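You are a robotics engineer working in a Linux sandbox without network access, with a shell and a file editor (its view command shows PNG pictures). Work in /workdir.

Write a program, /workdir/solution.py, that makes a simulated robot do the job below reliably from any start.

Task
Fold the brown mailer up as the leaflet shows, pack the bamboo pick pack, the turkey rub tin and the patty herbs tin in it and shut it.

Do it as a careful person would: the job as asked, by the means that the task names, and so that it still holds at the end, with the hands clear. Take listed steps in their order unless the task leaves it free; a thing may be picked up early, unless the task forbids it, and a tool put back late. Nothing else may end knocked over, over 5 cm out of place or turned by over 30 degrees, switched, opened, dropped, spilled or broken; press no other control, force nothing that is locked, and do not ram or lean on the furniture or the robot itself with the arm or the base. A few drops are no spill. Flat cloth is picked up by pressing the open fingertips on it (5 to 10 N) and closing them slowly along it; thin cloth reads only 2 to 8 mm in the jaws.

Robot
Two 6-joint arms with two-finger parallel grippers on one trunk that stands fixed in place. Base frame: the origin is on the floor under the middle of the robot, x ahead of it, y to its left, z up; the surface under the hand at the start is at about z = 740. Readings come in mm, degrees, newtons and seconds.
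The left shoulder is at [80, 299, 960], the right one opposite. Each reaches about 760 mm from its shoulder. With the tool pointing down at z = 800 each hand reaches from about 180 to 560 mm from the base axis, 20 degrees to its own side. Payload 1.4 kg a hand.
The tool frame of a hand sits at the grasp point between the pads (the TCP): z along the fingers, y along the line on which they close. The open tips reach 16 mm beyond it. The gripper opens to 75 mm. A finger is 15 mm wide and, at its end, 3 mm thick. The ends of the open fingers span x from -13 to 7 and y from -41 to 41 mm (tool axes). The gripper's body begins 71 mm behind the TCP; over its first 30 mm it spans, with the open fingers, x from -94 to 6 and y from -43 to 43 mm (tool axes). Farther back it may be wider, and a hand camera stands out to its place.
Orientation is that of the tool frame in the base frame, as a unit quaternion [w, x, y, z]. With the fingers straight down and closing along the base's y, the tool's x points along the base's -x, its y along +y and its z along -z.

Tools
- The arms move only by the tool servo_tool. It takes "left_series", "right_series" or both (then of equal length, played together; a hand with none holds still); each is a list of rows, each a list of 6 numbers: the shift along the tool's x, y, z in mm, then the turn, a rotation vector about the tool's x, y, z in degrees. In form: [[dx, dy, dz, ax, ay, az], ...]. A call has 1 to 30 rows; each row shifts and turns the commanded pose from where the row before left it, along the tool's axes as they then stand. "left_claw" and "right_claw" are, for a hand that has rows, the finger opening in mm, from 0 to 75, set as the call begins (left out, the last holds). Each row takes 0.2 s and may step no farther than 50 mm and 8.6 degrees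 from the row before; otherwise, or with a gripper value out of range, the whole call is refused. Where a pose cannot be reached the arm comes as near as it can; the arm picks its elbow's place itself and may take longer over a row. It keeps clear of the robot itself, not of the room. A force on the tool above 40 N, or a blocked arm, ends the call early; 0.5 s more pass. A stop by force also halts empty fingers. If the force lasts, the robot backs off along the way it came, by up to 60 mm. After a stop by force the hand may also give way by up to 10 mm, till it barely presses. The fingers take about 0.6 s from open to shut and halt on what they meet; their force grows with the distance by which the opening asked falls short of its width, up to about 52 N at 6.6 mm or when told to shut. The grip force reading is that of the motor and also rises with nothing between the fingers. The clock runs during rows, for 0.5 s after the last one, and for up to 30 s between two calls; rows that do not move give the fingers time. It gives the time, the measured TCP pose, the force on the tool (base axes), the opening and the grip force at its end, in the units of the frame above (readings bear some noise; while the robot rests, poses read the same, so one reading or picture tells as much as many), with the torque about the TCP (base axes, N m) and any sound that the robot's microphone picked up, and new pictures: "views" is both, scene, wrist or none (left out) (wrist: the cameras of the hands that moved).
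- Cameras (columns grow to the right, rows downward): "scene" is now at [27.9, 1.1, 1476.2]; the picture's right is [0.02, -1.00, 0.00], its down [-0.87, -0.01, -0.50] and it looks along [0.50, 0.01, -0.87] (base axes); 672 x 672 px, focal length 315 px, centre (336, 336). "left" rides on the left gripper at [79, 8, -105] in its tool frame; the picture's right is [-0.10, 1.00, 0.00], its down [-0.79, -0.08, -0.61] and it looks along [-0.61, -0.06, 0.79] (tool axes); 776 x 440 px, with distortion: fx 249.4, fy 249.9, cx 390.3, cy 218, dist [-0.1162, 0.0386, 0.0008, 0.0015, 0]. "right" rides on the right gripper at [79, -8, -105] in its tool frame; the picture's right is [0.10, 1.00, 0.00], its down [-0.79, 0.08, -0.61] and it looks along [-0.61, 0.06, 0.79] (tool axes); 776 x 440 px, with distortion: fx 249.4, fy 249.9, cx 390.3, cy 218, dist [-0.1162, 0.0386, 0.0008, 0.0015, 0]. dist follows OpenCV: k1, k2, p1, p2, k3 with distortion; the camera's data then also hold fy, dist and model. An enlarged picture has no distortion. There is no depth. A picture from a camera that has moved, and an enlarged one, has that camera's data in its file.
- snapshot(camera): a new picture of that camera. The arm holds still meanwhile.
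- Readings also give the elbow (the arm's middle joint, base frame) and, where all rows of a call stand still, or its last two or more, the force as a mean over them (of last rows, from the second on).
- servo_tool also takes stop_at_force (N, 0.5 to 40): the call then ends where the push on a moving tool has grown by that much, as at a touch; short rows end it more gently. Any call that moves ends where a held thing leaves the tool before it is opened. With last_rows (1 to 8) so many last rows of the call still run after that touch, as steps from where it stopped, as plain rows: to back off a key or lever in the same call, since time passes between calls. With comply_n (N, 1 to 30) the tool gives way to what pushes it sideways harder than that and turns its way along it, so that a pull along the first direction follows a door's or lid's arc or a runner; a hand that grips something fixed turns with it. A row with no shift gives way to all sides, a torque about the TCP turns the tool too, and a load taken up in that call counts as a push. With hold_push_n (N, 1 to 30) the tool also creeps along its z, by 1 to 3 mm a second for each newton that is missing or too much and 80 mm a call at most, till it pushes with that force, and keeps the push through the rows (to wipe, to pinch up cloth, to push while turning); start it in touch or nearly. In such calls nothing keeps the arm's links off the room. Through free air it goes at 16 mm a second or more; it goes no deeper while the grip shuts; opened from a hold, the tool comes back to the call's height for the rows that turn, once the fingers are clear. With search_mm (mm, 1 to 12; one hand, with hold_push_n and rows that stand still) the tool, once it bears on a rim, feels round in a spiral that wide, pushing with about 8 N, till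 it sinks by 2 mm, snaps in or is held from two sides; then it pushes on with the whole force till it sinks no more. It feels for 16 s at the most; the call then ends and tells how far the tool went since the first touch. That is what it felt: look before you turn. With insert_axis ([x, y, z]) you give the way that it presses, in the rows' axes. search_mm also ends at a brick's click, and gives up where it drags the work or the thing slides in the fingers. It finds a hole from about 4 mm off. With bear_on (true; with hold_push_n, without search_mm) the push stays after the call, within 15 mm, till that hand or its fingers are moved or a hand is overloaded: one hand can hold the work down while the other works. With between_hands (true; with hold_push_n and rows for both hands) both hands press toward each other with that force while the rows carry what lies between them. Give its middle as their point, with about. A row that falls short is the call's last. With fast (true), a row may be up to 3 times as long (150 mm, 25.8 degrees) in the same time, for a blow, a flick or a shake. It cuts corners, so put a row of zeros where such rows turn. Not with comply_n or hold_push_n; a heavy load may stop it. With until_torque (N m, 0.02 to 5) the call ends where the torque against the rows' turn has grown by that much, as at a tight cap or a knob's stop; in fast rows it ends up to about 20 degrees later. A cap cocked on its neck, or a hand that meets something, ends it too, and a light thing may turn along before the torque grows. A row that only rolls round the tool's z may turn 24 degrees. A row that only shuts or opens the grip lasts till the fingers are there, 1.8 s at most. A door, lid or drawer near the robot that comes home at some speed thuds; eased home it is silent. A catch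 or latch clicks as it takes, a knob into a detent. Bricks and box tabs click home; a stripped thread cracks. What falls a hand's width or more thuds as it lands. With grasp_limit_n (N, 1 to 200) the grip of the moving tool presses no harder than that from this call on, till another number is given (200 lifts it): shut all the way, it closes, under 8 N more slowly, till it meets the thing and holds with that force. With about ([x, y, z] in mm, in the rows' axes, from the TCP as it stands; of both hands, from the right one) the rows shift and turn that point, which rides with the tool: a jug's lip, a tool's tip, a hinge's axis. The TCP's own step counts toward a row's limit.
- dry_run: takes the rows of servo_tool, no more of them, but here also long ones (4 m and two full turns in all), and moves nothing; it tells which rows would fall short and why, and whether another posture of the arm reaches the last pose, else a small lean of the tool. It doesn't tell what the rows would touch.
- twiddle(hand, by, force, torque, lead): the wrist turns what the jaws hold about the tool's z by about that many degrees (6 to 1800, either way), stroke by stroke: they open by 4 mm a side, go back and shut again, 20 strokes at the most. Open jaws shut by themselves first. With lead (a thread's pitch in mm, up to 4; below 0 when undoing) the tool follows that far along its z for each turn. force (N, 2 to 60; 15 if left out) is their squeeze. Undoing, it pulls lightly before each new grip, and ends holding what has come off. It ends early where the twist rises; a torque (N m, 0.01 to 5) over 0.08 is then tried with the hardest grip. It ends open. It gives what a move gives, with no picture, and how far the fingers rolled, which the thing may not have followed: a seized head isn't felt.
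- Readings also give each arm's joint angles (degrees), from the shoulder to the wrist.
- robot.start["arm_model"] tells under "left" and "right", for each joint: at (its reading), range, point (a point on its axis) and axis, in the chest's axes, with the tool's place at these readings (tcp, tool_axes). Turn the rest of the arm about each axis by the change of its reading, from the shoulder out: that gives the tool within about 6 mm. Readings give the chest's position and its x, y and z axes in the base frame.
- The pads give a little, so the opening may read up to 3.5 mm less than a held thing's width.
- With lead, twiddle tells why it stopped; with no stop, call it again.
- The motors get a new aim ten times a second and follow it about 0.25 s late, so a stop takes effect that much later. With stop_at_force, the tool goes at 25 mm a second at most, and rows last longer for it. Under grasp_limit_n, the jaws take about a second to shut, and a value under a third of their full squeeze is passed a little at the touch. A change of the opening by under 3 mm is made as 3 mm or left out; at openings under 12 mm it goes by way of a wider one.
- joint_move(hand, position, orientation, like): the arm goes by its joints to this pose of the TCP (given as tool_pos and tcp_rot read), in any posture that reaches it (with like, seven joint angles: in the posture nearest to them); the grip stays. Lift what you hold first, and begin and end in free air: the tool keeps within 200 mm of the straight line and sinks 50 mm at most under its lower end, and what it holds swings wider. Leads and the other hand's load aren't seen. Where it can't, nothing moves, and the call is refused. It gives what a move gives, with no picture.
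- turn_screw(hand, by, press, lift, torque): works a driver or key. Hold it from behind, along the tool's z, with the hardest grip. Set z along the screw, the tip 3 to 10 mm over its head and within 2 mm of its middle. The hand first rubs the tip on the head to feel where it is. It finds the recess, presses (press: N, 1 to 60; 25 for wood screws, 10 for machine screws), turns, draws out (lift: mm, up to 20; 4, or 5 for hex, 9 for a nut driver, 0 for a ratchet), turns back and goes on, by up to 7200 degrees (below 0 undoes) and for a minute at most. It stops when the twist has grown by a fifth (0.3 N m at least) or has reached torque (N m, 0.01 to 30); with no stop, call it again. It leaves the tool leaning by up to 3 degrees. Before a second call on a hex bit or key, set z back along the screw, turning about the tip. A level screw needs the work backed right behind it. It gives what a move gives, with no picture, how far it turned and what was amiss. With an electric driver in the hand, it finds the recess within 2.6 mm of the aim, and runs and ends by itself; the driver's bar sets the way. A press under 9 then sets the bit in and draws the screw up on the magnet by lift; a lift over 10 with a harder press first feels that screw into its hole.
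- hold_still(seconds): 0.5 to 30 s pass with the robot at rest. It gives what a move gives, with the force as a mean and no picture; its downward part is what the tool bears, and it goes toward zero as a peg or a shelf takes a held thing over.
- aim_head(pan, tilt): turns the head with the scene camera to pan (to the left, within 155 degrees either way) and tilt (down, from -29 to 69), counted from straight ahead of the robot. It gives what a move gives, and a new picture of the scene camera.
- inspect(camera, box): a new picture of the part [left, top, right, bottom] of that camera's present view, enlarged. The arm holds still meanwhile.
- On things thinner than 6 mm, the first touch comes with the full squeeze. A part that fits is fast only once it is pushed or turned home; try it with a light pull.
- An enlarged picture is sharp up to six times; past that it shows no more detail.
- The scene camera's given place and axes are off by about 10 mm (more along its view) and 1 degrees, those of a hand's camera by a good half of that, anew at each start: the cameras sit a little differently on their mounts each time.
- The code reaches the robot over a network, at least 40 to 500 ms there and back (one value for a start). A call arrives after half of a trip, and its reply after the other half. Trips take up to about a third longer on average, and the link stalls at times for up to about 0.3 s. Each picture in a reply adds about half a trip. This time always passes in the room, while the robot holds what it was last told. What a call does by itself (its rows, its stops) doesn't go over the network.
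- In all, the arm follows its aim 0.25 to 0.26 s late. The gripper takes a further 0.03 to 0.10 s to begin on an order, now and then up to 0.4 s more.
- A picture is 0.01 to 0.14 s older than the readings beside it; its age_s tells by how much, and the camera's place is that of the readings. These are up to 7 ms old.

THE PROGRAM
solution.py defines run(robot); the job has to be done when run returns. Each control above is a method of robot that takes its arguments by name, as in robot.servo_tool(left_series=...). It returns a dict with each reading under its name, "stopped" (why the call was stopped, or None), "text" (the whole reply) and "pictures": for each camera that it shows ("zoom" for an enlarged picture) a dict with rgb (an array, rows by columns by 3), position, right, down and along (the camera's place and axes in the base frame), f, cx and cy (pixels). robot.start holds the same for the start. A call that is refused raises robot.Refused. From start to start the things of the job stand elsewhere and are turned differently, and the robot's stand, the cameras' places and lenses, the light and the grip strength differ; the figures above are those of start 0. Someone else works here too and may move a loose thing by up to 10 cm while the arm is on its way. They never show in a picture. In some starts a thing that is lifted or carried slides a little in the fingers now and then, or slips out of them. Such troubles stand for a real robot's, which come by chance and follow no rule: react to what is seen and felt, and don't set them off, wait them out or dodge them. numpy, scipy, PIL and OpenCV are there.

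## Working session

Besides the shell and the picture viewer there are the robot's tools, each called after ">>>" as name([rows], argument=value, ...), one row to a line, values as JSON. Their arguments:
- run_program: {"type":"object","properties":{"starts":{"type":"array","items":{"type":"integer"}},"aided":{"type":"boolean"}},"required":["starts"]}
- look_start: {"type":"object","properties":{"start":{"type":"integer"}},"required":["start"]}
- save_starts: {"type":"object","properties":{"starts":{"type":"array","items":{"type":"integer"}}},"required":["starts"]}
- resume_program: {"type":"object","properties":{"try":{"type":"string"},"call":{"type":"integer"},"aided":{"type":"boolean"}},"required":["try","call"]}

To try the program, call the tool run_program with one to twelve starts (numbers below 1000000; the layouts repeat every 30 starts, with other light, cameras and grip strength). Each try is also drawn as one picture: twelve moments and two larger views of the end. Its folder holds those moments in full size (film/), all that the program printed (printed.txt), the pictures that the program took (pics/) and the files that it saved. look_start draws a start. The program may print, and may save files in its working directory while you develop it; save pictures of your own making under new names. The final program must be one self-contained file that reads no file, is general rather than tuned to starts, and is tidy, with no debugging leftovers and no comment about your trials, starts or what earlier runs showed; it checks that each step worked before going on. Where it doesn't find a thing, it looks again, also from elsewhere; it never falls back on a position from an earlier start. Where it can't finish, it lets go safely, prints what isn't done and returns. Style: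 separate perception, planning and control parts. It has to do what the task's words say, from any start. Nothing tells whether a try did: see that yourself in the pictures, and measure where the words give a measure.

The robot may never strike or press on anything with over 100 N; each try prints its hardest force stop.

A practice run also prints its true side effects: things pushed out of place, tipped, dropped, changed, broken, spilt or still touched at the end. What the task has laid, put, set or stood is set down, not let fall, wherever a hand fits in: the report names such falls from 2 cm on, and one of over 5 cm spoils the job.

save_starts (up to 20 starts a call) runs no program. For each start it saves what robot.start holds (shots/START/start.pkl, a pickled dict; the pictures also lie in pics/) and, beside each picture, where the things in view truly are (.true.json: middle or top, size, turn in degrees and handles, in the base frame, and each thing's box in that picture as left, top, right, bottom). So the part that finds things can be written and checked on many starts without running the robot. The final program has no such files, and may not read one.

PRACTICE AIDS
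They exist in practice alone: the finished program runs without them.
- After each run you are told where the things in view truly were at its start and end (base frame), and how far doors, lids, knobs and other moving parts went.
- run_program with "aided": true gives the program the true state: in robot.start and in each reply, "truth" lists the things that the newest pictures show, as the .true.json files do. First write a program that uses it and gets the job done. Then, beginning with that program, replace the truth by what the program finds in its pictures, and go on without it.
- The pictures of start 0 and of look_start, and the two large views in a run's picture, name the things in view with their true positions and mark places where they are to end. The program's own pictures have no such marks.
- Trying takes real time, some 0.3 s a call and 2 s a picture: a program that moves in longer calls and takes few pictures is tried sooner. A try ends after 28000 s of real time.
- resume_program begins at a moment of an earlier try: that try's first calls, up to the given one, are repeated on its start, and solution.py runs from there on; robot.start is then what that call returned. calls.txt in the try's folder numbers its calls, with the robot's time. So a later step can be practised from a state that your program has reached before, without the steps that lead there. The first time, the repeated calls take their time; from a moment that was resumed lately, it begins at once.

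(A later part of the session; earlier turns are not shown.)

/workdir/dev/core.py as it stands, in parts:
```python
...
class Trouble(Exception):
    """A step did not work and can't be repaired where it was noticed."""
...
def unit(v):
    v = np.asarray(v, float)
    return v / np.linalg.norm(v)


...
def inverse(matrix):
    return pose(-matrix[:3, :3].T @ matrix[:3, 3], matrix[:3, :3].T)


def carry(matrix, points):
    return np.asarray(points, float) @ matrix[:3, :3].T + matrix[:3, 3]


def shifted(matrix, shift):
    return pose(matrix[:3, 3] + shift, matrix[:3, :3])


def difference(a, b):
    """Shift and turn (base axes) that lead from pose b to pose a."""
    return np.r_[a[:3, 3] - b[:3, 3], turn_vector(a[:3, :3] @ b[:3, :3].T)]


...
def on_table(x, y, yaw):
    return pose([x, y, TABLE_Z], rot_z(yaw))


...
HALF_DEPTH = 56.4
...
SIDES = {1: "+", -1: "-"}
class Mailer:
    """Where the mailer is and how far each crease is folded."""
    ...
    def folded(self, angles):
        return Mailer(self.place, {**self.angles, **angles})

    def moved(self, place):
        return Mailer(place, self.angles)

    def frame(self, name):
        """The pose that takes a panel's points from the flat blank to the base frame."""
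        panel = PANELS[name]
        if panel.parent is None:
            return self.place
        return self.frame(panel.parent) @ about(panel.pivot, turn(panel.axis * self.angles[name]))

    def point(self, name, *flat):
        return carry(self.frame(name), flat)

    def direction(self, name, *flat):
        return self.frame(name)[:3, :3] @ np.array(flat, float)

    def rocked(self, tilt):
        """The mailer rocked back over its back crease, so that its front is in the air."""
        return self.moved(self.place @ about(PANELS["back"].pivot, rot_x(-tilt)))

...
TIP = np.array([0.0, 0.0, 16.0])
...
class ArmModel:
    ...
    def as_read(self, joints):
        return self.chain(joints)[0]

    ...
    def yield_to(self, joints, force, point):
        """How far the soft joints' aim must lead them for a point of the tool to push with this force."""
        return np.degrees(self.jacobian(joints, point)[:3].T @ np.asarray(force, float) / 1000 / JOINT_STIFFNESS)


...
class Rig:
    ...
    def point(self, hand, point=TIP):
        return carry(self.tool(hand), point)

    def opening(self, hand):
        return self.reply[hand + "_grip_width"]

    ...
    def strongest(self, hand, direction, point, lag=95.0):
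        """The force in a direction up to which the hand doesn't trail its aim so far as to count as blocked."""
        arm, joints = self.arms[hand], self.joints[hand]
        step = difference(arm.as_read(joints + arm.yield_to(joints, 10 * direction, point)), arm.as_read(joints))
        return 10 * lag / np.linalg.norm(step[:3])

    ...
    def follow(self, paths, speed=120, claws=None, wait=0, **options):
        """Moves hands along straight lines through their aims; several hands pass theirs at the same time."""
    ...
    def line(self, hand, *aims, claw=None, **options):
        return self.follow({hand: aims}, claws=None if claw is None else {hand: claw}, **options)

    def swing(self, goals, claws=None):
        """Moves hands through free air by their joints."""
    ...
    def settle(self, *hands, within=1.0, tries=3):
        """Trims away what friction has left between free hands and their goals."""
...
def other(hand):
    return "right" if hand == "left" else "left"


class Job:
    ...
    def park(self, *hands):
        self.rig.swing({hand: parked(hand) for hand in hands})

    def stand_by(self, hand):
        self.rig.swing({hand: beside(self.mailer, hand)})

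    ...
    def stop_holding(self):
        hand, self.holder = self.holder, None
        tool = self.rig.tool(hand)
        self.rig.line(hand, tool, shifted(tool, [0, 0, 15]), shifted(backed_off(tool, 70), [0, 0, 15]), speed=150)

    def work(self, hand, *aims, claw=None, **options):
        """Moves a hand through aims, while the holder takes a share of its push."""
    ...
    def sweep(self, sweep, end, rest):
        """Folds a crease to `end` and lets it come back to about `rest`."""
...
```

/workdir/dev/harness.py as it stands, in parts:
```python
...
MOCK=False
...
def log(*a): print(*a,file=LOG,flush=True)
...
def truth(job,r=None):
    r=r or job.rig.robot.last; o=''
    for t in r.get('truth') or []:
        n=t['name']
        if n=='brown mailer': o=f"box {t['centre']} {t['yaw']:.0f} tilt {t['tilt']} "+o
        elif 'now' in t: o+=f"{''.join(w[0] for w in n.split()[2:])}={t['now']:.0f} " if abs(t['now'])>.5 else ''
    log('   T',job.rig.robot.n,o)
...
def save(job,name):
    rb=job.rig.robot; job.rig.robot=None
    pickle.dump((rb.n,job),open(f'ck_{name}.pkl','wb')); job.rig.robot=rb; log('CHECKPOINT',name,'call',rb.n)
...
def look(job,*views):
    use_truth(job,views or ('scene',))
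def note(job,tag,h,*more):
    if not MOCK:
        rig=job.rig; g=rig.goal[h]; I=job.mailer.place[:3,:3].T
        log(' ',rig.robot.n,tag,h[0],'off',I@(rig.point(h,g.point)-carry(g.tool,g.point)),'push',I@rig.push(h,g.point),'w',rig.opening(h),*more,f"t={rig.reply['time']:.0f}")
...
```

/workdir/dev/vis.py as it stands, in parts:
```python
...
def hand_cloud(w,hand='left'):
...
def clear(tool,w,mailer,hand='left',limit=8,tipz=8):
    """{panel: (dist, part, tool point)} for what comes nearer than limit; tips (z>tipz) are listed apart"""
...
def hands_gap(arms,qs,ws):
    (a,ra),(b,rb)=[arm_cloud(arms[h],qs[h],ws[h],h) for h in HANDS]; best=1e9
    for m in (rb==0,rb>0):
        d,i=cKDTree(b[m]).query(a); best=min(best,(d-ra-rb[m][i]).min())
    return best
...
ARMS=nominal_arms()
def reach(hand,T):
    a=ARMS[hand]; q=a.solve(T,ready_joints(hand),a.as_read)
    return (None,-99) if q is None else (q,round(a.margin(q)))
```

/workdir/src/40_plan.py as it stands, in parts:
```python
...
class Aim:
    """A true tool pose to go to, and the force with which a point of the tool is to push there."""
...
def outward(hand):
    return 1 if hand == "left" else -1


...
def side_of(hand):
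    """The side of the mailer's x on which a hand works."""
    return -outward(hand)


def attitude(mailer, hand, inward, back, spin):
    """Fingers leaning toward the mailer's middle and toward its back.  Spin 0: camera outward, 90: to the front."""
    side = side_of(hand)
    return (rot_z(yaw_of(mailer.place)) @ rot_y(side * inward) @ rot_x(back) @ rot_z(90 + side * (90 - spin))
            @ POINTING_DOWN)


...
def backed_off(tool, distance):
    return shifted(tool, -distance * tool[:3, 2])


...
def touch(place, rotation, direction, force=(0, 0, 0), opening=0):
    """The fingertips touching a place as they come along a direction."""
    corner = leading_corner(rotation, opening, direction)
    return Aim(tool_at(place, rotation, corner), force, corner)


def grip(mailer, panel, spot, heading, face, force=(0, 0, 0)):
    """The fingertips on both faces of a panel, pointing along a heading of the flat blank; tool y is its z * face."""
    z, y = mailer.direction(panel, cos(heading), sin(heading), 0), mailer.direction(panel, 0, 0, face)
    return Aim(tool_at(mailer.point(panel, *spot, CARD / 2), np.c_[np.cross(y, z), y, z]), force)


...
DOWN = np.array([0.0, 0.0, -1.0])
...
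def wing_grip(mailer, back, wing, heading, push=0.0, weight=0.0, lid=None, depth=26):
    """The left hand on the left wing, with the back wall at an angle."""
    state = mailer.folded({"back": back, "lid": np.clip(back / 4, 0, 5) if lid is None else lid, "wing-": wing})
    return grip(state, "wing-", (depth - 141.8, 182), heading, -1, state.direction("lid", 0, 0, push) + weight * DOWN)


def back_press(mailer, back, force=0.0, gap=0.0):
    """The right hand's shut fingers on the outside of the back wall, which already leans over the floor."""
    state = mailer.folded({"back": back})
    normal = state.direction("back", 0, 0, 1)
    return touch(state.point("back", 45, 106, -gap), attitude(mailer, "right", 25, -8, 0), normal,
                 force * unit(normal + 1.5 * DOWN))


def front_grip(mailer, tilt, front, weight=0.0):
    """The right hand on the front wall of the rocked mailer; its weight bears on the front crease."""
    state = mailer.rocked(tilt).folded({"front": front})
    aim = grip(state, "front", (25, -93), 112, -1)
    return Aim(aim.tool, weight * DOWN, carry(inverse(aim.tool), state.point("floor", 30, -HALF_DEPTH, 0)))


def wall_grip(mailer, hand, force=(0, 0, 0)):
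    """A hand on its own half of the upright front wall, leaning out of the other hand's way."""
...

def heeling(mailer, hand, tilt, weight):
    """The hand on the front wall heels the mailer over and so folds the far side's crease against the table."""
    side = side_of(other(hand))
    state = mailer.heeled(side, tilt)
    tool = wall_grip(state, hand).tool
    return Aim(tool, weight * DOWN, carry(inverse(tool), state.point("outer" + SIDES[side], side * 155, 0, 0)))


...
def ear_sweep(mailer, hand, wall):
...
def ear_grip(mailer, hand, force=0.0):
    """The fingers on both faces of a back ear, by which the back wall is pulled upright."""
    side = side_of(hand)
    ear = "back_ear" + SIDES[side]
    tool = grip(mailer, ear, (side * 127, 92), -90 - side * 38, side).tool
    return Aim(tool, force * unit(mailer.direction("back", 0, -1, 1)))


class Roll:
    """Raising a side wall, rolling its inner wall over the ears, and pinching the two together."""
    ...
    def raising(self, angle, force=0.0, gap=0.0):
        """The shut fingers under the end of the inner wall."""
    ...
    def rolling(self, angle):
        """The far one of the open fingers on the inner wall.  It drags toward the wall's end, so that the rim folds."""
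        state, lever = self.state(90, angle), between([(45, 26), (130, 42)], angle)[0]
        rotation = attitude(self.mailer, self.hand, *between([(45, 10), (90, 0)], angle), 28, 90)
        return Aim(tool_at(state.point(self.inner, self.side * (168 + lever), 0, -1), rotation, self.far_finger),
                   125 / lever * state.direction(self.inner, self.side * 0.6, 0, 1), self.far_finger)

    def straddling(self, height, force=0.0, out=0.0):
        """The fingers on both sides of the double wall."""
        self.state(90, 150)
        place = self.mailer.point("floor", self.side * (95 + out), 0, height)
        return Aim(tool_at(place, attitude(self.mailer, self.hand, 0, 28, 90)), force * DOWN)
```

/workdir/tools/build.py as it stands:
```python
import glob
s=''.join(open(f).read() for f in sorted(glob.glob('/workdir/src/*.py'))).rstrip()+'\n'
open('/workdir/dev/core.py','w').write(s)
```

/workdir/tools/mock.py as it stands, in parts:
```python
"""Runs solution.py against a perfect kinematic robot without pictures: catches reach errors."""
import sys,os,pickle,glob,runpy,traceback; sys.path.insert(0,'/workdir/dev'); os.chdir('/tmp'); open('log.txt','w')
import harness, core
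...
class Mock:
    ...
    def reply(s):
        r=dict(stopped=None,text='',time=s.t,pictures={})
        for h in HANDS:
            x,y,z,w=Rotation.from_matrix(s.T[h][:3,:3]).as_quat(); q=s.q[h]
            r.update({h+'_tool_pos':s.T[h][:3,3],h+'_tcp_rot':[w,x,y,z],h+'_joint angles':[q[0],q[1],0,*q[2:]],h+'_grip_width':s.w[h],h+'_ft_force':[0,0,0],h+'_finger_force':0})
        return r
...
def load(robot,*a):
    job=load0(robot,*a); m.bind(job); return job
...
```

```bash
cd /workdir; grep -h -E "lwt|rim-" runs/046_start14/log.txt runs/048_start14/log.txt runs/049_start14/log.txt runs/045_start14/log.txt | cut -c1-170 | tail -32; ls runs/052_start14/pics; python3 -c "
import json,glob
t=json.load(open(glob.glob('shots/14/pics/000_scene.true.json')[0]))
for x in (t if isinstance(t,list) else t.get('things',t)):
    if any(k in x['name'] for k in ('left back ear','left wall top','left inner','left outer')): print({k:v for k,v in x.items() if k!='box'})
"
```

```text
   T 215 [422.7  -7.1] -90.3  inner-=6 front_ear+=90 front=87 rim-=6 wing-=45 outer-=87 front_ear-=89 back_ear-=88 back_ear+=64 back=72 lid=-6
   T 216 box [437.0, -1.0, 741.0] -90 tilt 0 liw=14 lwt=36 rfe=90 fw=87 low=90 lfe=90 lbe=93 llw=45 rbe=64 rwt=1 bw=72 l=-6 
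   T 217 box [437.0, -1.0, 741.0] -90 tilt 0 lwt=47 low=88 liw=82 lfe=90 rfe=90 lbe=90 fw=86 llw=45 rbe=64 bw=72 rwt=1 l=-6 
   T 218 box [437.0, -1.0, 741.0] -90 tilt 0 liw=94 low=88 lwt=42 lfe=90 lbe=89 rfe=90 fw=86 bw=72 llw=45 rbe=64 rwt=1 l=-6 
   T 219 box [437.0, -1.0, 741.0] -90 tilt 0 liw=99 low=89 lwt=39 lfe=90 lbe=89 rfe=90 fw=86 bw=72 rbe=64 llw=45 rwt=1 l=-6 
   T 220 box [437.0, -1.0, 741.0] -90 tilt 0 liw=112 low=90 lwt=34 lfe=90 lbe=89 rfe=90 fw=86 bw=72 rbe=64 llw=45 rwt=1 l=-6 
   T 222 [422.6  -7.1] -90.2  inner-=123 outer-=90 rim-=45 front_ear-=90 back_ear-=90 front_ear+=90 front=86 back=73 wing-=45 back_ear+=64
   T 223 box [437.0, -1.0, 741.0] -90 tilt 0 liw=99 low=88 lwt=35 lfe=90 lbe=89 rfe=90 fw=87 bw=73 llw=45 rbe=64 rwt=1 
   T 217 [429.1 -69.4] -102.2 tilt 12 inner+=110 outer+=88 front_ear+=90 rim+=16 back_ear+=88 front=83 front_ear-=-1 back=65 wing+=36 rim-=1
265_zoom.json
265_zoom.png
273_left.json
273_left.png
{'name': 'brown mailer left inner wall', 'centre': [444.0, 275.0, 741.0], 'handles': [[445.0, 298.0, 741.0]], 'moves': 'turns', 'axis': [1.0, -0.02, 0.0], 'pivot': [443.0, 244.0, 741.0], 'now': 0.0, 'shut_open': [90.0, 0.0]}
{'name': 'brown mailer left wall top', 'centre': [443.0, 241.0, 741.0], 'moves': 'turns', 'axis': [1.0, -0.02, 0.0], 'pivot': [443.0, 237.0, 741.0], 'now': 0.0, 'shut_open': [90.0, 0.0]}
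{'name': 'brown mailer left outer wall', 'centre': [443.0, 206.0, 741.0], 'moves': 'turns', 'axis': [1.0, -0.02, 0.0], 'pivot': [442.0, 174.0, 741.0], 'now': -0.0, 'shut_open': [90.0, 0.0]}
{'name': 'brown mailer left back ear', 'centre': [529.0, 194.0, 741.0], 'handles': [[526.0, 213.0, 741.0]], 'moves': 'turns', 'axis': [1.0, -0.02, 0.0], 'pivot': [530.0, 169.0, 741.0], 'now': 0.0, 'shut_open': [90.0, 0.0]}
```

```bash
cd /workdir; cut -c1-200 runs/047_start14/log.txt; grep -n -E "swept|T " runs/048_start14/log.txt | head -14 | cut -c1-200; grep -E "fw=1[345]|front=1[345]" runs/031_start14/log.txt | cut -c1-220
```

```text
  112 114 l off [-2.3  2.  -5.9] push [ 2.7  0.2 -5.6] w 2.7 t=181
   T 116 [413.5 -56.1] -82.7  wing-=-10 back_ear-=-2 lid=7 tuck=-1 back=136
  118 touch r off [ 0.5 -0.2 -1.1] push [0.2 0.  0.3] w 0.0 t=191
  119 163 r off [0.9 6.6 8.6] push [ -1.   -1.2 -15.2] w 0.0 t=193
  119 163 l off [-2.8  4.9 10. ] push [ 6.2  4.4 -6.9] w 2.4 t=193
   T 120 [412.3 -56.8] -82.9  wing-=-15 back=144 back_ear+=-14 lid=10 back_ear-=-14
  121 lid r off [4.7 7.1 7.1] push [ -1.6  -1.9 -17.7] w 0.0 t=195
  121 lid l off [-1.9 12.8  6.3] push [ 3.8  3.1 -1.8] w 2.4 t=195
   T 122 [417.9 -59.3] -86.6  wing-=4 back=146 back_ear+=-21 lid=-21 back_ear-=-21
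   T 127 [416.1 -69. ] -81.4 tilt 5 wing-=11 back_ear-=-7 lid=-6 outer-=4 tuck=-1 back=93
CHECKPOINT over call 127
   T 129 [431.6 -72.4] -75.2 tilt 20 wing-=31 back_ear-=-5 lid=-4 tuck=-1 outer-=1 back=71 rim+=1
CHECKPOINT vee call 129
3:   T 131 box [447.0, -66.0, 763.0] -74 tilt 20 llw=31 lbe=-5 l=-4 tf=-1 row=7 low=1 lfe=1 bw=71 
5:   T 132 box [449.0, -65.0, 768.0] -74 tilt 27 llw=30 fw=10 lbe=-5 l=-3 tf=-1 row=8 low=1 lfe=1 bw=78 
7:   T 137 box [435.0, 2.0, 741.0] -90 tilt 0 fw=104 bw=74 row=1 rbe=-5 lfe=1 rwt=1 l=-5 low=1 riw=1 
8:   T 141 [419.4  -4.3] -90.0  front=52 rim+=1 back=74 back_ear+=-5 inner+=1 lid=-5
10:  147 swept r off [7.1 2.6 4.9] push [ -3.5   5.5 -11. ] w 0.0 lag 3 t=240
11:  148 swept r off [7.1 3.1 4.1] push [ -3.1   5.7 -10.9] w 0.0 lag 2 t=241
12:   T 149 [423.8  -5.8] -87.7  front=141 back_ear-=-5 front_ear-=-14 front_ear+=-14 back=74 back_ear+=-5 wing-=11 rim+=1
13:   T 153 [423.9  -5.7] -87.7  wing-=11 back_ear-=-5 front_ear-=-1 back=74 lid=-5 front=76 inner+=1 rim+=1 tuck=-1
14:CHECKPOINT front call 153
17:   T 158 [425.4  -6.7] -87.4  front=79 front_ear-=-1 back=74 back_ear-=-5 inner+=1 front_ear+=-1 wing-=11 lid=-5
18:  161 swept r off [-1.1 -8.1  2.5] push [-1.  -1.1 -1.3] w 0.0 lag -10 t=263
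19:   T 162 [426.5  -4.9] -86.8  front_ear+=172 front=79 front_ear-=-1 rim+=1 back_ear+=-5 back=74 inner+=1 back_ear-=-5
20:   T 165 [426.3  -4.8] -86.8  front=79 front_ear-=-1 back=74 back_ear-=-5 front_ear+=90 inner+=1 wing-=11 lid=-5
21:  168 swept r off [5.4 8.3 4.7] push [-2.   1.5 -1.3] w 0.0 lag -6 t=277
```

```bash
cd /workdir; tail -22 runs/031_start14/log.txt | cut -c1-190; grep -E "front=1[3-9]" runs/04[0-4]_start14/log.txt | cut -c1-200
```

```text
to 60 a=41.8 tau=0.26 [-0.   4.4  1.6] [-30.1 -99.8  35.4] [424.8   2.4] 
to 45 a=39.3 tau=0.20 [1.7 2.1 2.3] [ -29.2 -103.2   32.2] [424.8   2.4] 
to 30 a=28.5 tau=0.04 [-0.4  2.  -0.3] [ -28.6 -109.7   21.7] [424.8   2.4] 
to 60 a=44.4 tau=0.28 [-1.8  3.5  2.7] [-29.5 -98.2  37.2] [424.8   2.4] 
to 75 a=53.0 tau=0.28 [-0.1  6.4 -1.2] [-29.9 -91.5  43. ] [424.8   2.4] 
to 90 a=66.1 tau=0.23 [ 3.6  7.  -4.3] [-30.1 -79.2  48.8] [424.8   2.4] 
to 105 a=86.3 tau=0.22 [-0.   4.9  0.4] [-30.2 -59.4  46.8] [424.8   2.4] 
to 120 a=101.5 tau=0.29 [ 2.   6.2 -2.1] [-30.2 -47.3  44.7] [424.8   2.4] 
to 135 a=122.7 tau=0.23 [ 2.8  4.2 -3.6] [-29.5 -34.5  37.8] [424.8   2.4] 
to 150 a=136.0 tau=0.35 [ 2.4  5.3 -6.6] [-29.4 -26.2  31. ] [424.8   2.4] front_ear+=-2 front_ear-=-2
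to 165 a=140.5 tau=0.47 [  4.7   5.  -10.6] [-29.  -24.   27.5] [424.8   2.4] front_ear+=-12 front_ear-=-12
to 178 a=145.1 tau=0.60 [  4.2   3.7 -15.6] [-27.6 -23.5  24.4] [424.8   2.4] front_ear+=-22 front_ear-=-22
press a=149.2 tau=0.74 [  3.9   2.7 -20.1] [-28.  -22.1  21.1] [424.8   2.4] front_ear+=-35 front_ear-=-35
to 165 a=151.6 tau=0.39 [ 1.1  1.4 -9.8] [-28.8 -19.3  22.3] [424.8   2.4] front_ear+=-47 front_ear-=-47
to 150 a=145.9 tau=0.08 [-0.2  0.9 -1.7] [-27.6 -22.6  27. ] [424.8   2.4] front_ear+=-32 front_ear-=-32
to 135 a=133.0 tau=-0.03 [-0.8 -1.4 -0.6] [-28.4 -28.6  34.1] [424.8   2.4] front_ear+=-22 front_ear-=-22
to 120 a=116.5 tau=-0.05 [-2.3 -1.1  0.3] [-28.7 -37.7  42. ] [424.8   2.4] front_ear+=-22 front_ear-=-22
to 105 a=103.9 tau=-0.05 [ 0.4 -0.9  0.7] [-27.9 -47.8  47.7] [424.8   2.4] front_ear+=-22 front_ear-=-22
to 90 a=89.9 tau=0.07 [1.4 1.4 0.3] [-26.1 -59.3  50. ] [424.8   2.4] front_ear+=-22 front_ear-=-22
to 70 a=86.3 tau=-0.03 [-1.  -0.3 -0.5] [-26.2 -76.8  47.1] [424.8   2.4] front_ear+=-22 front_ear-=-22
free a=86.3 tau=-0.09 [-0.3 -1.2  0.5] [-27.2 -87.9  86.6] [424.8   2.4] front_ear+=-22 front_ear-=-22
CHECKPOINT front call 155
runs/040_start14/log.txt:   T 153 [432.4   0.9] -89.2  front=142 front_ear+=-14 front_ear-=-14 back=69 back_ear+=-1 wing-=8
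```

```bash
cd /workdir
python3 - <<'EOF'
s=open('src/40_plan.py').read()
old=s[s.index('def back_press'):s.index('def heeling')]
new='''def back_press(mailer, back, force=0.0, gap=0.0):
    """The right hand's shut fingers on the outside of the back wall, which already leans over the floor."""
    state = mailer.folded({"back": back})
    normal = state.direction("back", 0, 0, 1)
    return touch(state.point("back", 62, 110, -gap), attitude(mailer, "right", 14, -14, 0), normal,
                 force * unit(normal + 2 * DOWN))


def wall_grip(mailer, hand, weight=0.0):
    """A hand on its own half of the front wall, leaning out of the other hand's way.  It bears on the crease."""
    side = side_of(hand)
    tool = grip(mailer, "front", (side * 54, -93), 90 + side * 30, -side).tool
    return Aim(tool, weight * DOWN, carry(inverse(tool), mailer.point("floor", side * 45, -HALF_DEPTH, 0)))


'''
s=s.replace(old,new)
open('src/40_plan.py','w').write(s)
EOF
cat > dev/steps.py <<'EOF'
from harness import *
def back_wall(job):
    rig=job.rig; h='left'; m=job.mailer; out=m.direction('floor',-1,0,0); W=lambda *a,**k:wing_grip(m,*a,depth=30,**k)
    path=[(15,42,12),(30,40,2),(45,35,-10),(60,28,-20),(75,20,-28),(90,10,-33),(102,3,-36)]
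    job.work(h,*[W(*p,push=2.2) for p in path],W(114,0,-36,push=0.7,weight=3.5),speed=90); job.mailer=m.folded({'back':114,'wing-':0}); job.note('114',h)
    job.stop_holding(); rig.line('right',shifted(rig.tool('right'),-230*out+[0,0,30]),speed=200)
    m=m.moved(on_table(425,-70,-79)); job.work(h,W(118,-3,-36,weight=4.2),W(138,-13,-36,weight=3.3),speed=80); job.mailer=m.folded({'back':136,'wing-':-12}); job.look()
    seen=job.mailer; b0=seen.angles['back']
    rig.swing({'right':backed_off(back_press(seen,b0,gap=15).tool,50)}); job.work('right',back_press(seen,b0,gap=15),back_press(seen,b0,gap=0),speed=90); job.note('touch','right')
    F=min(24,rig.strongest('right',DOWN,TIP)); log('F',rig.strongest('right',DOWN,TIP))
    steps=[(142,8,0,-14,2),(148,15,-4,-16,1),(155,F,-8,-18,0)]
    rig.follow({'right':[back_press(seen,b,f) for b,f,_,_,_ in steps],'left':[W(b,w,-36,weight=g,lid=l) for b,_,l,w,g in steps]},speed=60,wait=10); job.note('155','right'); job.note('155','left'); job.look()
    rig.follow({'right':[back_press(seen,155,F)],'left':[W(155,-8,-36,push=-4,lid=-42)]},speed=60); job.note('lid','right'); job.note('lid','left'); job.look()
    rig.follow({'right':[back_press(seen,150,3),back_press(seen,132,gap=15)],'left':[W(150,-6,-36,weight=1,lid=-24),W(132,-3,-36,weight=1.5,lid=-12)]},speed=90)
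    rig.line('right',backed_off(rig.goal['right'].tool,70),speed=200); job.stand_by('right')
    job.work(h,W(112,3,-36,weight=1,lid=-12),W(98,10,-36,weight=.5,lid=-12)); job.look(); save(job,'over')
    m=m.moved(on_table(440,-30,-85))
    job.work(h,W(80,18,-36,weight=1,lid=-12),W(62,28,-36,weight=1.5,lid=-12),speed=80); job.mailer=m.folded({'back':84,'lid':-12}).rocked(22); job.look()
def front_wall(job):
    rig=job.rig; h='right'; job.gripped='front'
    p=job.mailer.place; tilt=np.degrees(np.arcsin(-p[2,1])); log('tilt',tilt)
    flat=job.mailer.rocked(-tilt); G=lambda t,a,w=0:wall_grip(flat.rocked(t).folded({'front':a-t}),h,w)
    rig.swing({h:backed_off(G(tilt,40).tool,60)},claws={h:60}); job.work(h,G(tilt,40),speed=80); job.note('at',h); truth(job)
    job.work(h,G(tilt,40),claw=0,wait=4); job.note('grip',h); truth(job)
    if not MOCK and not 1<rig.opening(h)<4: raise Trouble('front grip')
    T=rig.tool('left'); job.work('left',T,claw=30,wait=2); job.work('left',shifted(T,job.mailer.direction('wing-',-50,0,0)),speed=150); job.park('left')
    flat=flat.moved(on_table(420,0,-81)); job.work(h,G(tilt,40))
    job.work(h,G(tilt/2,50,2),G(0,58,3.5),G(0,80,3.5),G(0,100,3.5),G(0,80,10),speed=70); job.note('80',h)
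    job.mailer=flat.folded({'front':80,'wing-':10}); job.holder=h; job.look()
def carry_to(job,place,front,weight=10):
    g,job.holder=job.holder,None
    job.work(g,wall_grip(job.mailer,g,2)); job.mailer=job.mailer.moved(place).folded({'front':front})
    job.work(g,wall_grip(job.mailer,g,2),wall_grip(job.mailer,g,weight),speed=60); job.holder=g; job.look()
def hand_over(job):
    rig=job.rig; g=job.holder; h=other(g); job.gripped='front'
    G=wall_grip(job.mailer,h)
    rig.swing({h:shifted(backed_off(G.tool,70),[0,0,10])},claws={h:45}); job.work(h,G,speed=90); rig.settle(h,within=2); job.note('at',h)
    job.work(h,G,claw=0,grasp_limit_n=200,wait=3); job.note('grip',h,rig.reply[h+'_finger_force'])
    job.holder=None; rig.follow({h:[wall_grip(job.mailer,h,5)],g:[Aim(rig.goal[g].tool)]}); job.holder=h
    T=rig.tool(g); job.work(g,T,claw=35,wait=2); job.work(g,backed_off(T,75),speed=150); job.stand_by(g)
def ears(job,h):
    for wall in ('front','back'):
        job.sweep(ear_sweep(job.mailer.folded({'back':max(job.mailer.angles['back'],76)}),h,wall),155,82); job.look()
def heel(job,a=45):
    g,job.holder=job.holder,None; home=on_table(420,0,-90)
    m=job.mailer.folded({'front':80}); job.work(g,wall_grip(m,g))
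    m=m.moved(on_table(415,outward(g)*40,-90-outward(g)*5)); S=SIDES[side_of(other(g))]
    job.work(g,heeling(m,g,0,0),*[heeling(m,g,v,2.6*min(v/15,1)) for v in np.linspace(0,a,5)[1:]],speed=100); job.note('heeled',g); truth(job)
    job.mailer=m.folded({'outer'+S:17,'front':91}).moved(home)
    job.work(g,*[heeling(m,g,v,1.5*max(v-20,0)/25) for v in np.linspace(a,0,5)[1:]],wall_grip(job.mailer.folded({'front':80}),g,2),wall_grip(job.mailer,g,10),speed=100)
    job.holder=g; job.look()
def repush(job,h,a=92):
    rig=job.rig; S=SIDES[side_of(h)]; m=job.mailer; b=m.angles['back']; G=ear_grip(m,h); job.gripped='back_ear'+S
    rig.swing({h:backed_off(G.tool,70)},claws={h:40}); job.work(h,G,speed=90); job.work(h,G,claw=0,grasp_limit_n=20,wait=4); job.note('ear',h); truth(job)
    st=lambda v:m.folded({'back':v,'back_ear'+S:88})
    job.work(h,ear_grip(st((a+b)/2),h,1),ear_grip(st(a),h,4),speed=60); job.note('up',h); truth(job)
    job.work(h,ear_grip(st(a),h,2),claw=30,grasp_limit_n=200,wait=3); job.work(h,ear_grip(st(a),h)); job.work(h,backed_off(rig.goal[h].tool,70),speed=150); job.mailer=st(86); job.stand_by(h); job.look(); job.gripped='front'
def raise_side(job,h):
    rig=job.rig; S=SIDES[side_of(h)]
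    a=job.mailer.angles['outer'+S]
    if a<8: raise Trouble('heel')
    r=Roll(job.mailer,h)
    rig.swing({h:backed_off(r.raising(a,gap=30).tool,30)},claws={h:0}); job.work(h,r.raising(a,gap=25),r.raising(a,gap=3),speed=90)
    job.work(h,*[r.raising(v,1.8*min((v-a)/20,1)) for v in np.linspace(a,90,7)[1:]],speed=80); job.note('raised',h); truth(job)
def close_side(job,h):
    rig=job.rig; r=Roll(job.mailer,h); S=SIDES[side_of(h)]
    job.work(h,r.rolling(45),claw=75,wait=2); job.note('45',h); truth(job)
    job.work(h,*[r.rolling(v) for v in (60,75,90,105,120,130)],speed=60); job.note('130',h); truth(job)
    job.work(h,r.straddling(30,3),claw=40,speed=60,wait=2); job.note('40',h); truth(job)
    job.work(h,r.straddling(24,3),claw=20,speed=30,wait=2); job.note('20',h); truth(job)
    job.work(h,r.straddling(20,3),claw=0,wait=5); job.note('pinch',h,rig.reply[h+'_finger_force']); truth(job)
    job.work(h,r.straddling(22),claw=60,wait=3); job.mailer=job.mailer.folded({k+S:90 for k in ('outer','rim','inner','front_ear','back_ear')}); job.look()
EOF
cat > solution.py <<'EOF'
import sys; sys.path.insert(0,'/workdir/dev')
from steps import *
@quiet
def run(robot):
    job=load(robot,39,'wing'); job.gripped='wing-'; job.holder='right'
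    back_wall(job); save(job,'vee')
    front_wall(job); save(job,'front')
    ears(job,'left'); save(job,'ears1')
    hand_over(job); carry_to(job,on_table(420,0,-99),80); save(job,'swap')
    ears(job,'right'); save(job,'ears2')
    job.park('right'); heel(job); repush(job,'right'); save(job,'ready')
    raise_side(job,'right'); close_side(job,'right'); save(job,'closed')
EOF
python3 tools/build.py; python3 tools/mock.py; grep "^F" /tmp/log.txt
```

```text
112 run:6>back_wall:5 r:lid=-1rail r:tuck=1rail
113 run:6>back_wall:6>stop_holding:1051 r:lid=2rail r:tuck=2rail
116 run:6>back_wall:9  JOINT=-4[[21.0, 68.0, 26.0, 92.0, 73.0, -83.0]]
MOCK FAIL ['solution.py:6', 'core.py:965'] Trouble("the right hand can't reach [ 486. -132.  853.]")
```

```bash
cd /workdir; cat > /tmp/s1.py <<'EOF'
import sys; sys.path.insert(0,'/workdir/dev')
from vis import *
import itertools
res=[]
for (X,Y,yaw) in [(425,-70,-79),(410,-70,-79),(410,-100,-79),(425,-120,-79),(410,-100,-70)]:
  m=Mailer(on_table(X,Y,yaw))
  Ls=[(136,-12,5),(155,-18,-8),(153,-8,-35)]
  L=[reach('left',wing_grip(m,b,w,-36,lid=l,depth=30).tool) for b,w,l in Ls]
  best=[]
  for inw,bk,spin in itertools.product((8,14,20,26),(-14,-8,-2,4),(-30,0,30)):
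    R=attitude(m,'right',inw,bk,spin); marg=99; cl=99; gap=999
    for (b,w,l),(ql,_),g,off in zip([Ls[0]]+Ls,[L[0]]+L,(15,0,0,0),(40,0,0,0)):
        st=m.folded({'back':b,'lid':l,'wing-':w,'back_ear+':-20*(b>140)}); n=st.direction('back',0,0,1)
        T=backed_off(touch(st.point('back',62,110,-g),R,n).tool,off); q,mg=reach('right',T); marg=min(marg,mg)
        if mg<5: break
        c=clear(T,0,st,'right',30,tipz=-3); cl=min([cl]+[v[0] for k,v in c.items() if '@' not in k and k!='back'])
        gap=min(gap,hands_gap(ARMS,{'left':ql,'right':q},{'left':3,'right':0}))
    if marg>=5:
        a=ARMS['right']; lag=np.linalg.norm(difference(a.as_read(q+a.yield_to(q,24*unit(n+2*DOWN),TIP)),a.as_read(q))[:3])
        best.append((min(marg,20)+min(cl,12),inw,bk,spin,marg,cl,round(gap),round(lag)))
  print((X,Y,yaw),'left',[l[1] for l in L]); [print('   ',b[1:]) for b in sorted(best)[::-1][:3]]
EOF
python3 /tmp/s1.py
```

```text
(425, -70, -79) left [21, 19, 31]
    (14, -2, 30, 21, np.float64(10.9), 112, 87)
    (20, -2, 30, 22, np.float64(10.6), 125, 89)
    (8, -2, 0, 24, np.float64(10.6), 92, 95)
(410, -70, -79) left [18, 16, 28]
    (8, -2, 30, 22, np.float64(11.0), 99, 82)
    (14, -2, 30, 24, np.float64(10.9), 112, 84)
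    (20, -2, 30, 26, np.float64(10.6), 125, 87)
(410, -100, -79) left [23, 22, 32]
    (8, -2, 30, 24, np.float64(11.0), 99, 79)
    (14, -2, 30, 25, np.float64(10.9), 112, 81)
    (20, -2, 30, 26, np.float64(10.6), 125, 83)
(425, -120, -79) left [29, 28, 38]
    (8, -2, 30, 22, np.float64(11.0), 99, 81)
    (14, -2, 30, 22, np.float64(10.9), 112, 82)
    (20, -2, 30, 22, np.float64(10.6), 125, 83)
(410, -100, -70) left [24, 25, 29]
    (8, -2, 30, 21, np.float64(11.0), 99, 82)
    (14, -2, 30, 20, np.float64(10.9), 112, 81)
    (8, -2, 0, 25, np.float64(10.6), 92, 93)
```

```bash
cd /workdir; sed -i 's/attitude(mailer, "right", 14, -14, 0)/attitude(mailer, "right", 14, -2, 30)/' src/40_plan.py; sed -i 's/on_table(425,-70,-79)/on_table(415,-80,-79)/' dev/steps.py; python3 tools/build.py; python3 tools/mock.py; grep "^F" /tmp/log.txt
```

```text
112 run:6>back_wall:5 r:lid=-1rail r:tuck=1rail
113 run:6>back_wall:6>stop_holding:1051 r:lid=2rail r:tuck=2rail
MOCK FAIL ['solution.py:6', 'core.py:1060', 'core.py:947'] Trouble("the left hand can't reach [548. 100. 864.]")
F 27.97138111627642
```

```bash
cd /workdir; cat > /tmp/s2.py <<'EOF'
import sys; sys.path.insert(0,'/workdir/dev')
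from vis import *
import itertools
res=[]
for X,Y,yaw,wing in itertools.product((410,430,450),(-80,-40,0),(-90,-80,-70),(20,28,35)):
    m=Mailer(on_table(X,Y,yaw))
    ml=min(reach('left',wing_grip(m,b,w,-36,lid=-12,depth=30).tool)[1] for b,w in((62,wing),(80,wing-10)))
    if ml<4: continue
    mr=99;pl=99
    for t in (18,30):
        T=wall_grip(m.rocked(t).folded({'front':42-t}),'right').tool
        for off in (0,50):
            B=backed_off(T,off); mr=min(mr,reach('right',B)[1]); P=carry(B,hand_cloud(60,'right')[0]); pl=min(pl,np.hypot(np.maximum(P[:,0]-135,0),np.maximum(np.abs(P[:,2]-880)-15,0)).min())
    res.append((min(ml,mr),X,Y,yaw,wing,ml,mr,round(pl)))
for w in (20,28,35): [print(r) for r in sorted([r for r in res if r[4]==w])[::-1][:4]]
EOF
python3 /tmp/s2.py
```

```text
(16, 450, 0, -70, 20, 38, 16, 93)
(14, 450, -40, -70, 20, 39, 14, 93)
(13, 450, -80, -70, 20, 41, 13, 93)
(12, 430, 0, -70, 20, 38, 12, 73)
(16, 450, 0, -70, 28, 45, 16, 93)
(14, 450, -40, -70, 28, 46, 14, 93)
(13, 450, -80, -70, 28, 48, 13, 93)
(12, 450, 0, -80, 28, 24, 12, 72)
(16, 450, 0, -70, 35, 49, 16, 93)
(14, 450, -40, -70, 35, 53, 14, 93)
(13, 450, -80, -70, 35, 55, 13, 93)
(12, 450, 0, -80, 35, 31, 12, 72)
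```

```bash
cd /workdir; sed -i "s/on_table(440,-30,-85)/on_table(440,-20,-70)/; s/W(80,18,-36,weight=1,lid=-12),W(62,28,-36,weight=1.5,lid=-12)/W(80,10,-36,weight=1,lid=-12),W(62,16,-36,weight=1.5,lid=-12)/; s/W(112,3,-36,weight=1,lid=-12),W(98,10,-36,weight=.5,lid=-12)/W(112,0,-36,weight=1,lid=-12),W(98,5,-36,weight=.5,lid=-12)/; s/W(114,0,-36,push=0.7/W(111,0,-36,push=0.7/" dev/steps.py; python3 tools/mock.py
```

```text
113 run:6>back_wall:6>stop_holding:1051 r:lid=2rail r:tuck=2rail
128 run:7>front_wall:26 l:wing-=-1f-
134 run:8>ears:43>sweep:1085 l:front_ear-=3f+
135 run:8>ears:43>sweep:1087 l:front_ear-=-1f+ l:wing-=1f+
136 run:8>ears:43>sweep:1099 l:front_ear-=5f- l:wing-=2f+
139 run:8>ears:43>sweep:1085 l:back_ear-=4f-
140 run:8>ears:43>sweep:1087 l:back_ear-=3f+ l:front_ear-=1f-
141 run:8>ears:43>sweep:1099 l:back_ear-=3f+ l:front_ear-=1f-
144 run:9>hand_over:37  GAP=18
145 run:9>hand_over:38  GAP=18
146 run:9>hand_over:39  GAP=18
147 run:9>hand_over:40  GAP=19
153 run:10>ears:43>sweep:1085 r:front_ear+=3f-
154 run:10>ears:43>sweep:1087 r:front_ear+=-1f-
155 run:10>ears:43>sweep:1099 r:front_ear+=5f+
158 run:10>ears:43>sweep:1085 r:back_ear+=4f+
159 run:10>ears:43>sweep:1087 r:back_ear+=3f- r:front_ear+=1f+
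160 run:10>ears:43>sweep:1099 r:back_ear+=3f- r:front_ear+=1f+
167 run:11>repush:54 l:front=-2f-
168 run:11>repush:54 l:front=-2f-
169 run:11>repush:56 l:front=-2f-
170 run:11>repush:57 l:front=-2f-
171 run:11>repush:57 l:front=-2f-
172 run:11>repush:57 l:front=-2f-
175 run:12>raise_side:63 r:inner+=2f+
176 run:12>raise_side:64 r:inner+=-2f+
180 run:12>close_side:70 r:front_ear+=1f-
181 run:12>close_side:71 r:back_ear+=-1f- r:front_ear+=-2f-
mock ok 161 s
```

>>> resume_program(try="039_start14", call=111, aided=true)

```text
start 14: the program ran to its end; ended at 218 s after 21 calls; force stops 0; side effects: kit left dust is still touched; picture: runs/053_start14/film.png
truly, at the start (base frame, mm): brown mailer middle [439.0, 76.0, 741.0], turned -91.0 degrees; bamboo pick pack middle [556.0, -266.0, 749.0], turned -41.0 degrees; brown mailer inside top [443.0, 76.0, 743.0], turned -91.0 degrees; turkey rub tin middle [604.0, 272.0, 750.0], turned 77.0 degrees; patty herbs tin middle [692.0, 356.0, 750.0], turned 65.0 degrees; brown mailer right front ear middle [350.0, -42.0, 741.0], turned to -0.0 degrees (shut 90.0, open 0.0); brown mailer left inner wall middle [444.0, 275.0, 741.0], turned to 0.0 degrees (shut 90.0, open 0.0); brown mailer left front ear middle [356.0, 198.0, 741.0], turned to -0.0 degrees (shut 90.0, open 0.0); brown mailer left wall top middle [443.0, 241.0, 741.0], turned to 0.0 degrees (shut 90.0, open 0.0); brown mailer right inner wall middle [434.0, -123.0, 741.0], turned to 0.0 degrees (shut 90.0, open 0.0); brown mailer right wall top middle [435.0, -89.0, 741.0], turned to 0.0 degrees (shut 90.0, open 0.0); brown mailer left outer wall middle [443.0, 206.0, 741.0], turned to -0.0 degrees (shut 90.0, open 0.0);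 brown mailer right outer wall middle [436.0, -54.0, 741.0], turned to -0.0 degrees (shut 90.0, open 0.0); brown mailer front wall middle [352.0, 78.0, 741.0], turned to -0.0 degrees (shut 90.0, open 0.0); brown mailer left back ear middle [529.0, 194.0, 741.0], turned to 0.0 degrees (shut 90.0, open 0.0); brown mailer right back ear middle [523.0, -46.0, 741.0], turned to 0.0 degrees (shut 90.0, open 0.0)
truly, at the end (base frame, mm): brown mailer middle [476.0, -34.0, 749.0], turned -61.0 degrees; bamboo pick pack middle [556.0, -266.0, 749.0], turned -41.0 degrees; brown mailer inside top [480.0, -32.0, 749.0], turned -61.0 degrees; turkey rub tin middle [604.0, 272.0, 750.0], turned 77.0 degrees; patty herbs tin middle [692.0, 356.0, 750.0], turned 65.0 degrees; brown mailer left lid wing middle [528.0, 119.0, 841.0], turned to 8.3 degrees (shut 90.0, open 0.0); brown mailer right front ear middle [458.0, -181.0, 759.0], turned to 0.0 degrees (shut 90.0, open 0.0); brown mailer front wall middle [400.0, -76.0, 759.0], turned to -0.2 degrees (shut 90.0, open 0.0); brown mailer left back ear middle [484.0, 106.0, 766.0], turned to -9.9 degrees (shut 90.0, open 0.0); brown mailer right outer wall middle [539.0, -148.0, 751.0], turned to 3.7 degrees (shut 90.0, open 0.0); brown mailer lid middle [583.0, 24.0, 839.0], turned to -12.0 degrees (shut 90.0, open 0.0); brown mailer right wall top middle [556.0, -179.0, 753.0], turned to 0.6 degrees (shut 90.0, open 0.0); brown mailer tuck flap middle [630.0, 50.0, 902.0], turned to -1.1 degrees (shut 90.0, open 0.0); brown mailer left outer wall middle [414.0, 80.0, 749.0], turned to 1.4 degrees (shut 90.0, open 0.0); brown mailer back wall middle [538.0, 0.0, 769.0], turned to 69.0 degrees (shut 90.0, open 0.0); brown mailer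 left wall top middle [397.0, 110.0, 750.0], turned to 0.0 degrees (shut 90.0, open 0.0)
truly, parts that move: brown mailer right front ear turns from 90 (shut) to 0 (open) degrees: -0 at the start, -0 to -0 on the way, 0 at the end; brown mailer left inner wall turns from 90 (shut) to 0 (open) degrees: 0 at the start, 0 to 0 on the way, 0 at the end; brown mailer left front ear turns from 90 (shut) to 0 (open) degrees: -0 at the start, -0 to -0 on the way, 0 at the end; brown mailer left wall top turns from 90 (shut) to 0 (open) degrees: 0 at the start, 0 to 0 on the way, 0 at the end; brown mailer right inner wall turns from 90 (shut) to 0 (open) degrees: 0 at the start, 0 to 0 on the way, 0 at the end; brown mailer right wall top turns from 90 (shut) to 0 (open) degrees: 0 at the start, 0 to 0.6 on the way, 0.6 at the end; brown mailer left outer wall turns from 90 (shut) to 0 (open) degrees: -0 at the start, -0 to 4.7 on the way, 1.4 at the end; brown mailer right outer wall turns from 90 (shut) to 0 (open) degrees: -0 at the start, -0 to 3.8 on the way, 3.7 at the end
```

```bash
cd /workdir; cut -c1-190 runs/053_start14/log.txt
```

```text
  112 114 l off [-2.2 -0.4 -6.8] push [ 3.2  0.9 -6.2] w 2.4 t=181
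   T 116 [396.2 -87.3] -85.5  wing-=-8 back_ear-=-2 lid=7 tuck=-1
  118 touch r off [ 0.7  0.2 -0.6] push [-0.   0.1  0.1] w 0.0 t=191
F 30.100281443579462
  119 155 r off [ 1.9 -3.4 -2.5] push [ -0.2  -3.7 -22.7] w 0.0 t=196
  119 155 l off [-4.  -0.8 -0.6] push [ 4.3  3.2 -4.4] w 2.4 t=196
   T 120 [395.3 -88.1] -85.7  wing-=-14 back_ear+=-29 back=149 lid=-2 back_ear-=-29
  121 lid r off [ 3.4 -3.6 -3.2] push [ -0.3  -3.7 -22.5] w 0.0 t=198
  121 lid l off [-3.2  2.7 -4.6] push [ 2.5  2.7 -0.7] w 2.4 t=198
   T 122 [398.3 -88.7] -88.2  back_ear+=-37 back=150 lid=-35 back_ear-=-37
   T 127 [403.  -94.7] -84.3 tilt 5 wing-=9 back_ear-=-16 lid=-13 outer-=5 tuck=-1 back=99
CHECKPOINT over call 127
   T 129 [460.6 -41. ] -62.3 tilt 12 wing-=8 back_ear-=-10 lid=-12 tuck=-1 outer-=1 back=74
CHECKPOINT vee call 129
tilt 12.306966541973747
  131 at r off [ 0.2 -0.3  1.9] push [-0.6  1.8 -0.3] w 60.5 t=213
   T 131 box [476.0, -34.0, 748.0] -61 tilt 7 llw=8 lbe=-10 row=4 l=-12 rwt=1 tf=-1 low=1 bw=69 
  132 grip r off [0.3 1.  1.2] push [ 0.1 -0.7  0.5] w 0.0 t=218
   T 132 box [476.0, -34.0, 749.0] -61 tilt 7 llw=8 lbe=-10 row=4 l=-12 rwt=1 tf=-1 low=1 bw=69 
EXC ['solution.py:7', 'steps.py:25'] Trouble('front grip')
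```

```bash
cd /workdir
python3 - <<'EOF'
s=open('src/40_plan.py').read()
s=s.replace('''def back_press(''','''class WingHold:
    """The left hand's grip on the left wing as it was seen, and the aims that put the mailer into other states."""

    def __init__(self, mailer, tool):
        self.seat = inverse(mailer.frame("wing-")) @ tool

    def aim(self, mailer, back, lid, wing, weight=0.0, push=0.0):
        state = mailer.folded({"back": back, "lid": lid, "wing-": wing})
        return Aim(state.frame("wing-") @ self.seat, state.direction("lid", 0, 0, push) + weight * DOWN)


def back_press(''')
open('src/40_plan.py','w').write(s)
s=open('dev/steps.py').read()
a=s.index("    seen=job.mailer; b0"); b=s.index("def front_wall")
s=s[:a]+'''    m=job.mailer; b0=m.angles['back']; H=WingHold(m,rig.tool(h))
    rig.swing({'right':backed_off(back_press(m,b0,gap=15).tool,50)}); job.work('right',back_press(m,b0,gap=15),back_press(m,b0,gap=0),speed=90); job.note('touch','right')
    F=min(28,rig.strongest('right',DOWN,TIP)); log('F',rig.strongest('right',DOWN,TIP))
    steps=[(142,8,3,-10,2),(148,15,0,-12,1),(153,F,-4,-12,0)]
    rig.follow({'right':[back_press(m,b,f) for b,f,_,_,_ in steps],'left':[H.aim(m,b,l,w,g) for b,_,l,w,g in steps]},speed=60,wait=15); job.note('155','right'); job.note('155','left'); truth(job)
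    rig.follow({'right':[back_press(m,153,F)],'left':[H.aim(m,153,-34,-6,push=-3)]},speed=60); job.note('lid','right'); job.note('lid','left'); job.look()
    rig.follow({'right':[back_press(m,148,3),back_press(m,132,gap=15)],'left':[H.aim(m,148,-22,-6,1),H.aim(m,132,-10,-4,1.5)]},speed=90)
    rig.line('right',backed_off(rig.goal['right'].tool,70),speed=200); job.stand_by('right')
    job.work(h,H.aim(m,112,-10,0,1),H.aim(m,98,-10,4,.5)); truth(job); save(job,'over')
    m=m.moved(on_table(440,-20,-72))
    job.work(h,H.aim(m,75,-10,8,1),H.aim(m,50,-10,12,1.5),speed=80); job.mailer=m.folded({'back':73,'lid':-10}).rocked(22); job.look()
'''+s[b:]
s=s.replace("claws={h:60}); job.work(h,G(tilt,40)","claws={h:72}); job.work(h,G(tilt,40)")
open('dev/steps.py','w').write(s)
EOF
python3 tools/build.py; python3 tools/mock.py | head -8
```

```text
113 run:6>back_wall:6>stop_holding:1062 r:lid=2rail r:tuck=2rail
118 run:6>back_wall:12 l:plate=0 JOINT=1[[22.0, 47.0, 82.0, 45.0, 74.0, -49.0], [54.0, 38.0, 159.0, -87.0, 96.0, -74.0]]
128 run:7>front_wall:26 l:wing-=-2f+
134 run:8>ears:43>sweep:1096 l:front_ear-=3f+
135 run:8>ears:43>sweep:1098 l:front_ear-=-1f+
136 run:8>ears:43>sweep:1110 l:front_ear-=5f-
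139 run:8>ears:43>sweep:1096 l:back_ear-=3f-
140 run:8>ears:43>sweep:1098 l:back_ear-=3f-
```

```bash
cd /workdir; sed -i "s/m.folded({'back':136,'wing-':-12})/m.folded({'back':136,'wing-':-8,'lid':7})/" dev/steps.py; python3 tools/mock.py | head -4
```

```text
113 run:6>back_wall:6>stop_holding:1062 r:lid=2rail r:tuck=2rail
MOCK FAIL ['solution.py:6', 'core.py:1071', 'core.py:958'] Trouble("the left hand can't reach [542. 143. 841.]")
```

```bash
cd /workdir; sed -i 's/(20,28,35)/(10,17,24)/g; s/lid=-12,depth=30/lid=-11,depth=30/; s/((62,wing),(80,wing-10))/((50,wing),(75,wing-5))/; s/(-90,-80,-70)/(-80,-70,-62)/; s/in (18,30)/in (18,28)/' /tmp/s2.py; python3 /tmp/s2.py
```

```text
(18, 450, 0, -62, 10, 27, 18, 99)
(18, 430, 0, -62, 10, 27, 18, 95)
(13, 410, 0, -62, 10, 27, 13, 75)
(10, 430, -80, -70, 10, 27, 10, 73)
(18, 450, 0, -62, 17, 32, 18, 99)
(18, 430, 0, -62, 17, 32, 18, 95)
(14, 450, -40, -70, 17, 20, 14, 93)
(13, 450, -80, -70, 17, 28, 13, 93)
(18, 450, 0, -62, 24, 38, 18, 99)
(18, 430, 0, -62, 24, 38, 18, 95)
(16, 450, 0, -70, 24, 21, 16, 93)
(14, 450, -40, -70, 24, 28, 14, 93)
```

```bash
cd /workdir; sed -i "s/on_table(440,-20,-72)/on_table(430,-20,-63)/; s/H.aim(m,75,-10,8,1),H.aim(m,50,-10,12,1.5)/H.aim(m,75,-10,10,1),H.aim(m,50,-10,18,1.5)/" dev/steps.py; python3 tools/mock.py | grep -v -E "sweep|repush|side:"
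```

```text
113 run:6>back_wall:6>stop_holding:1062 r:lid=2rail r:tuck=2rail
128 run:7>front_wall:26 l:wing-=-2f+
144 run:9>hand_over:37  GAP=18
145 run:9>hand_over:38  GAP=18
146 run:9>hand_over:39  GAP=18
147 run:9>hand_over:40  GAP=19
mock ok 163 s
```

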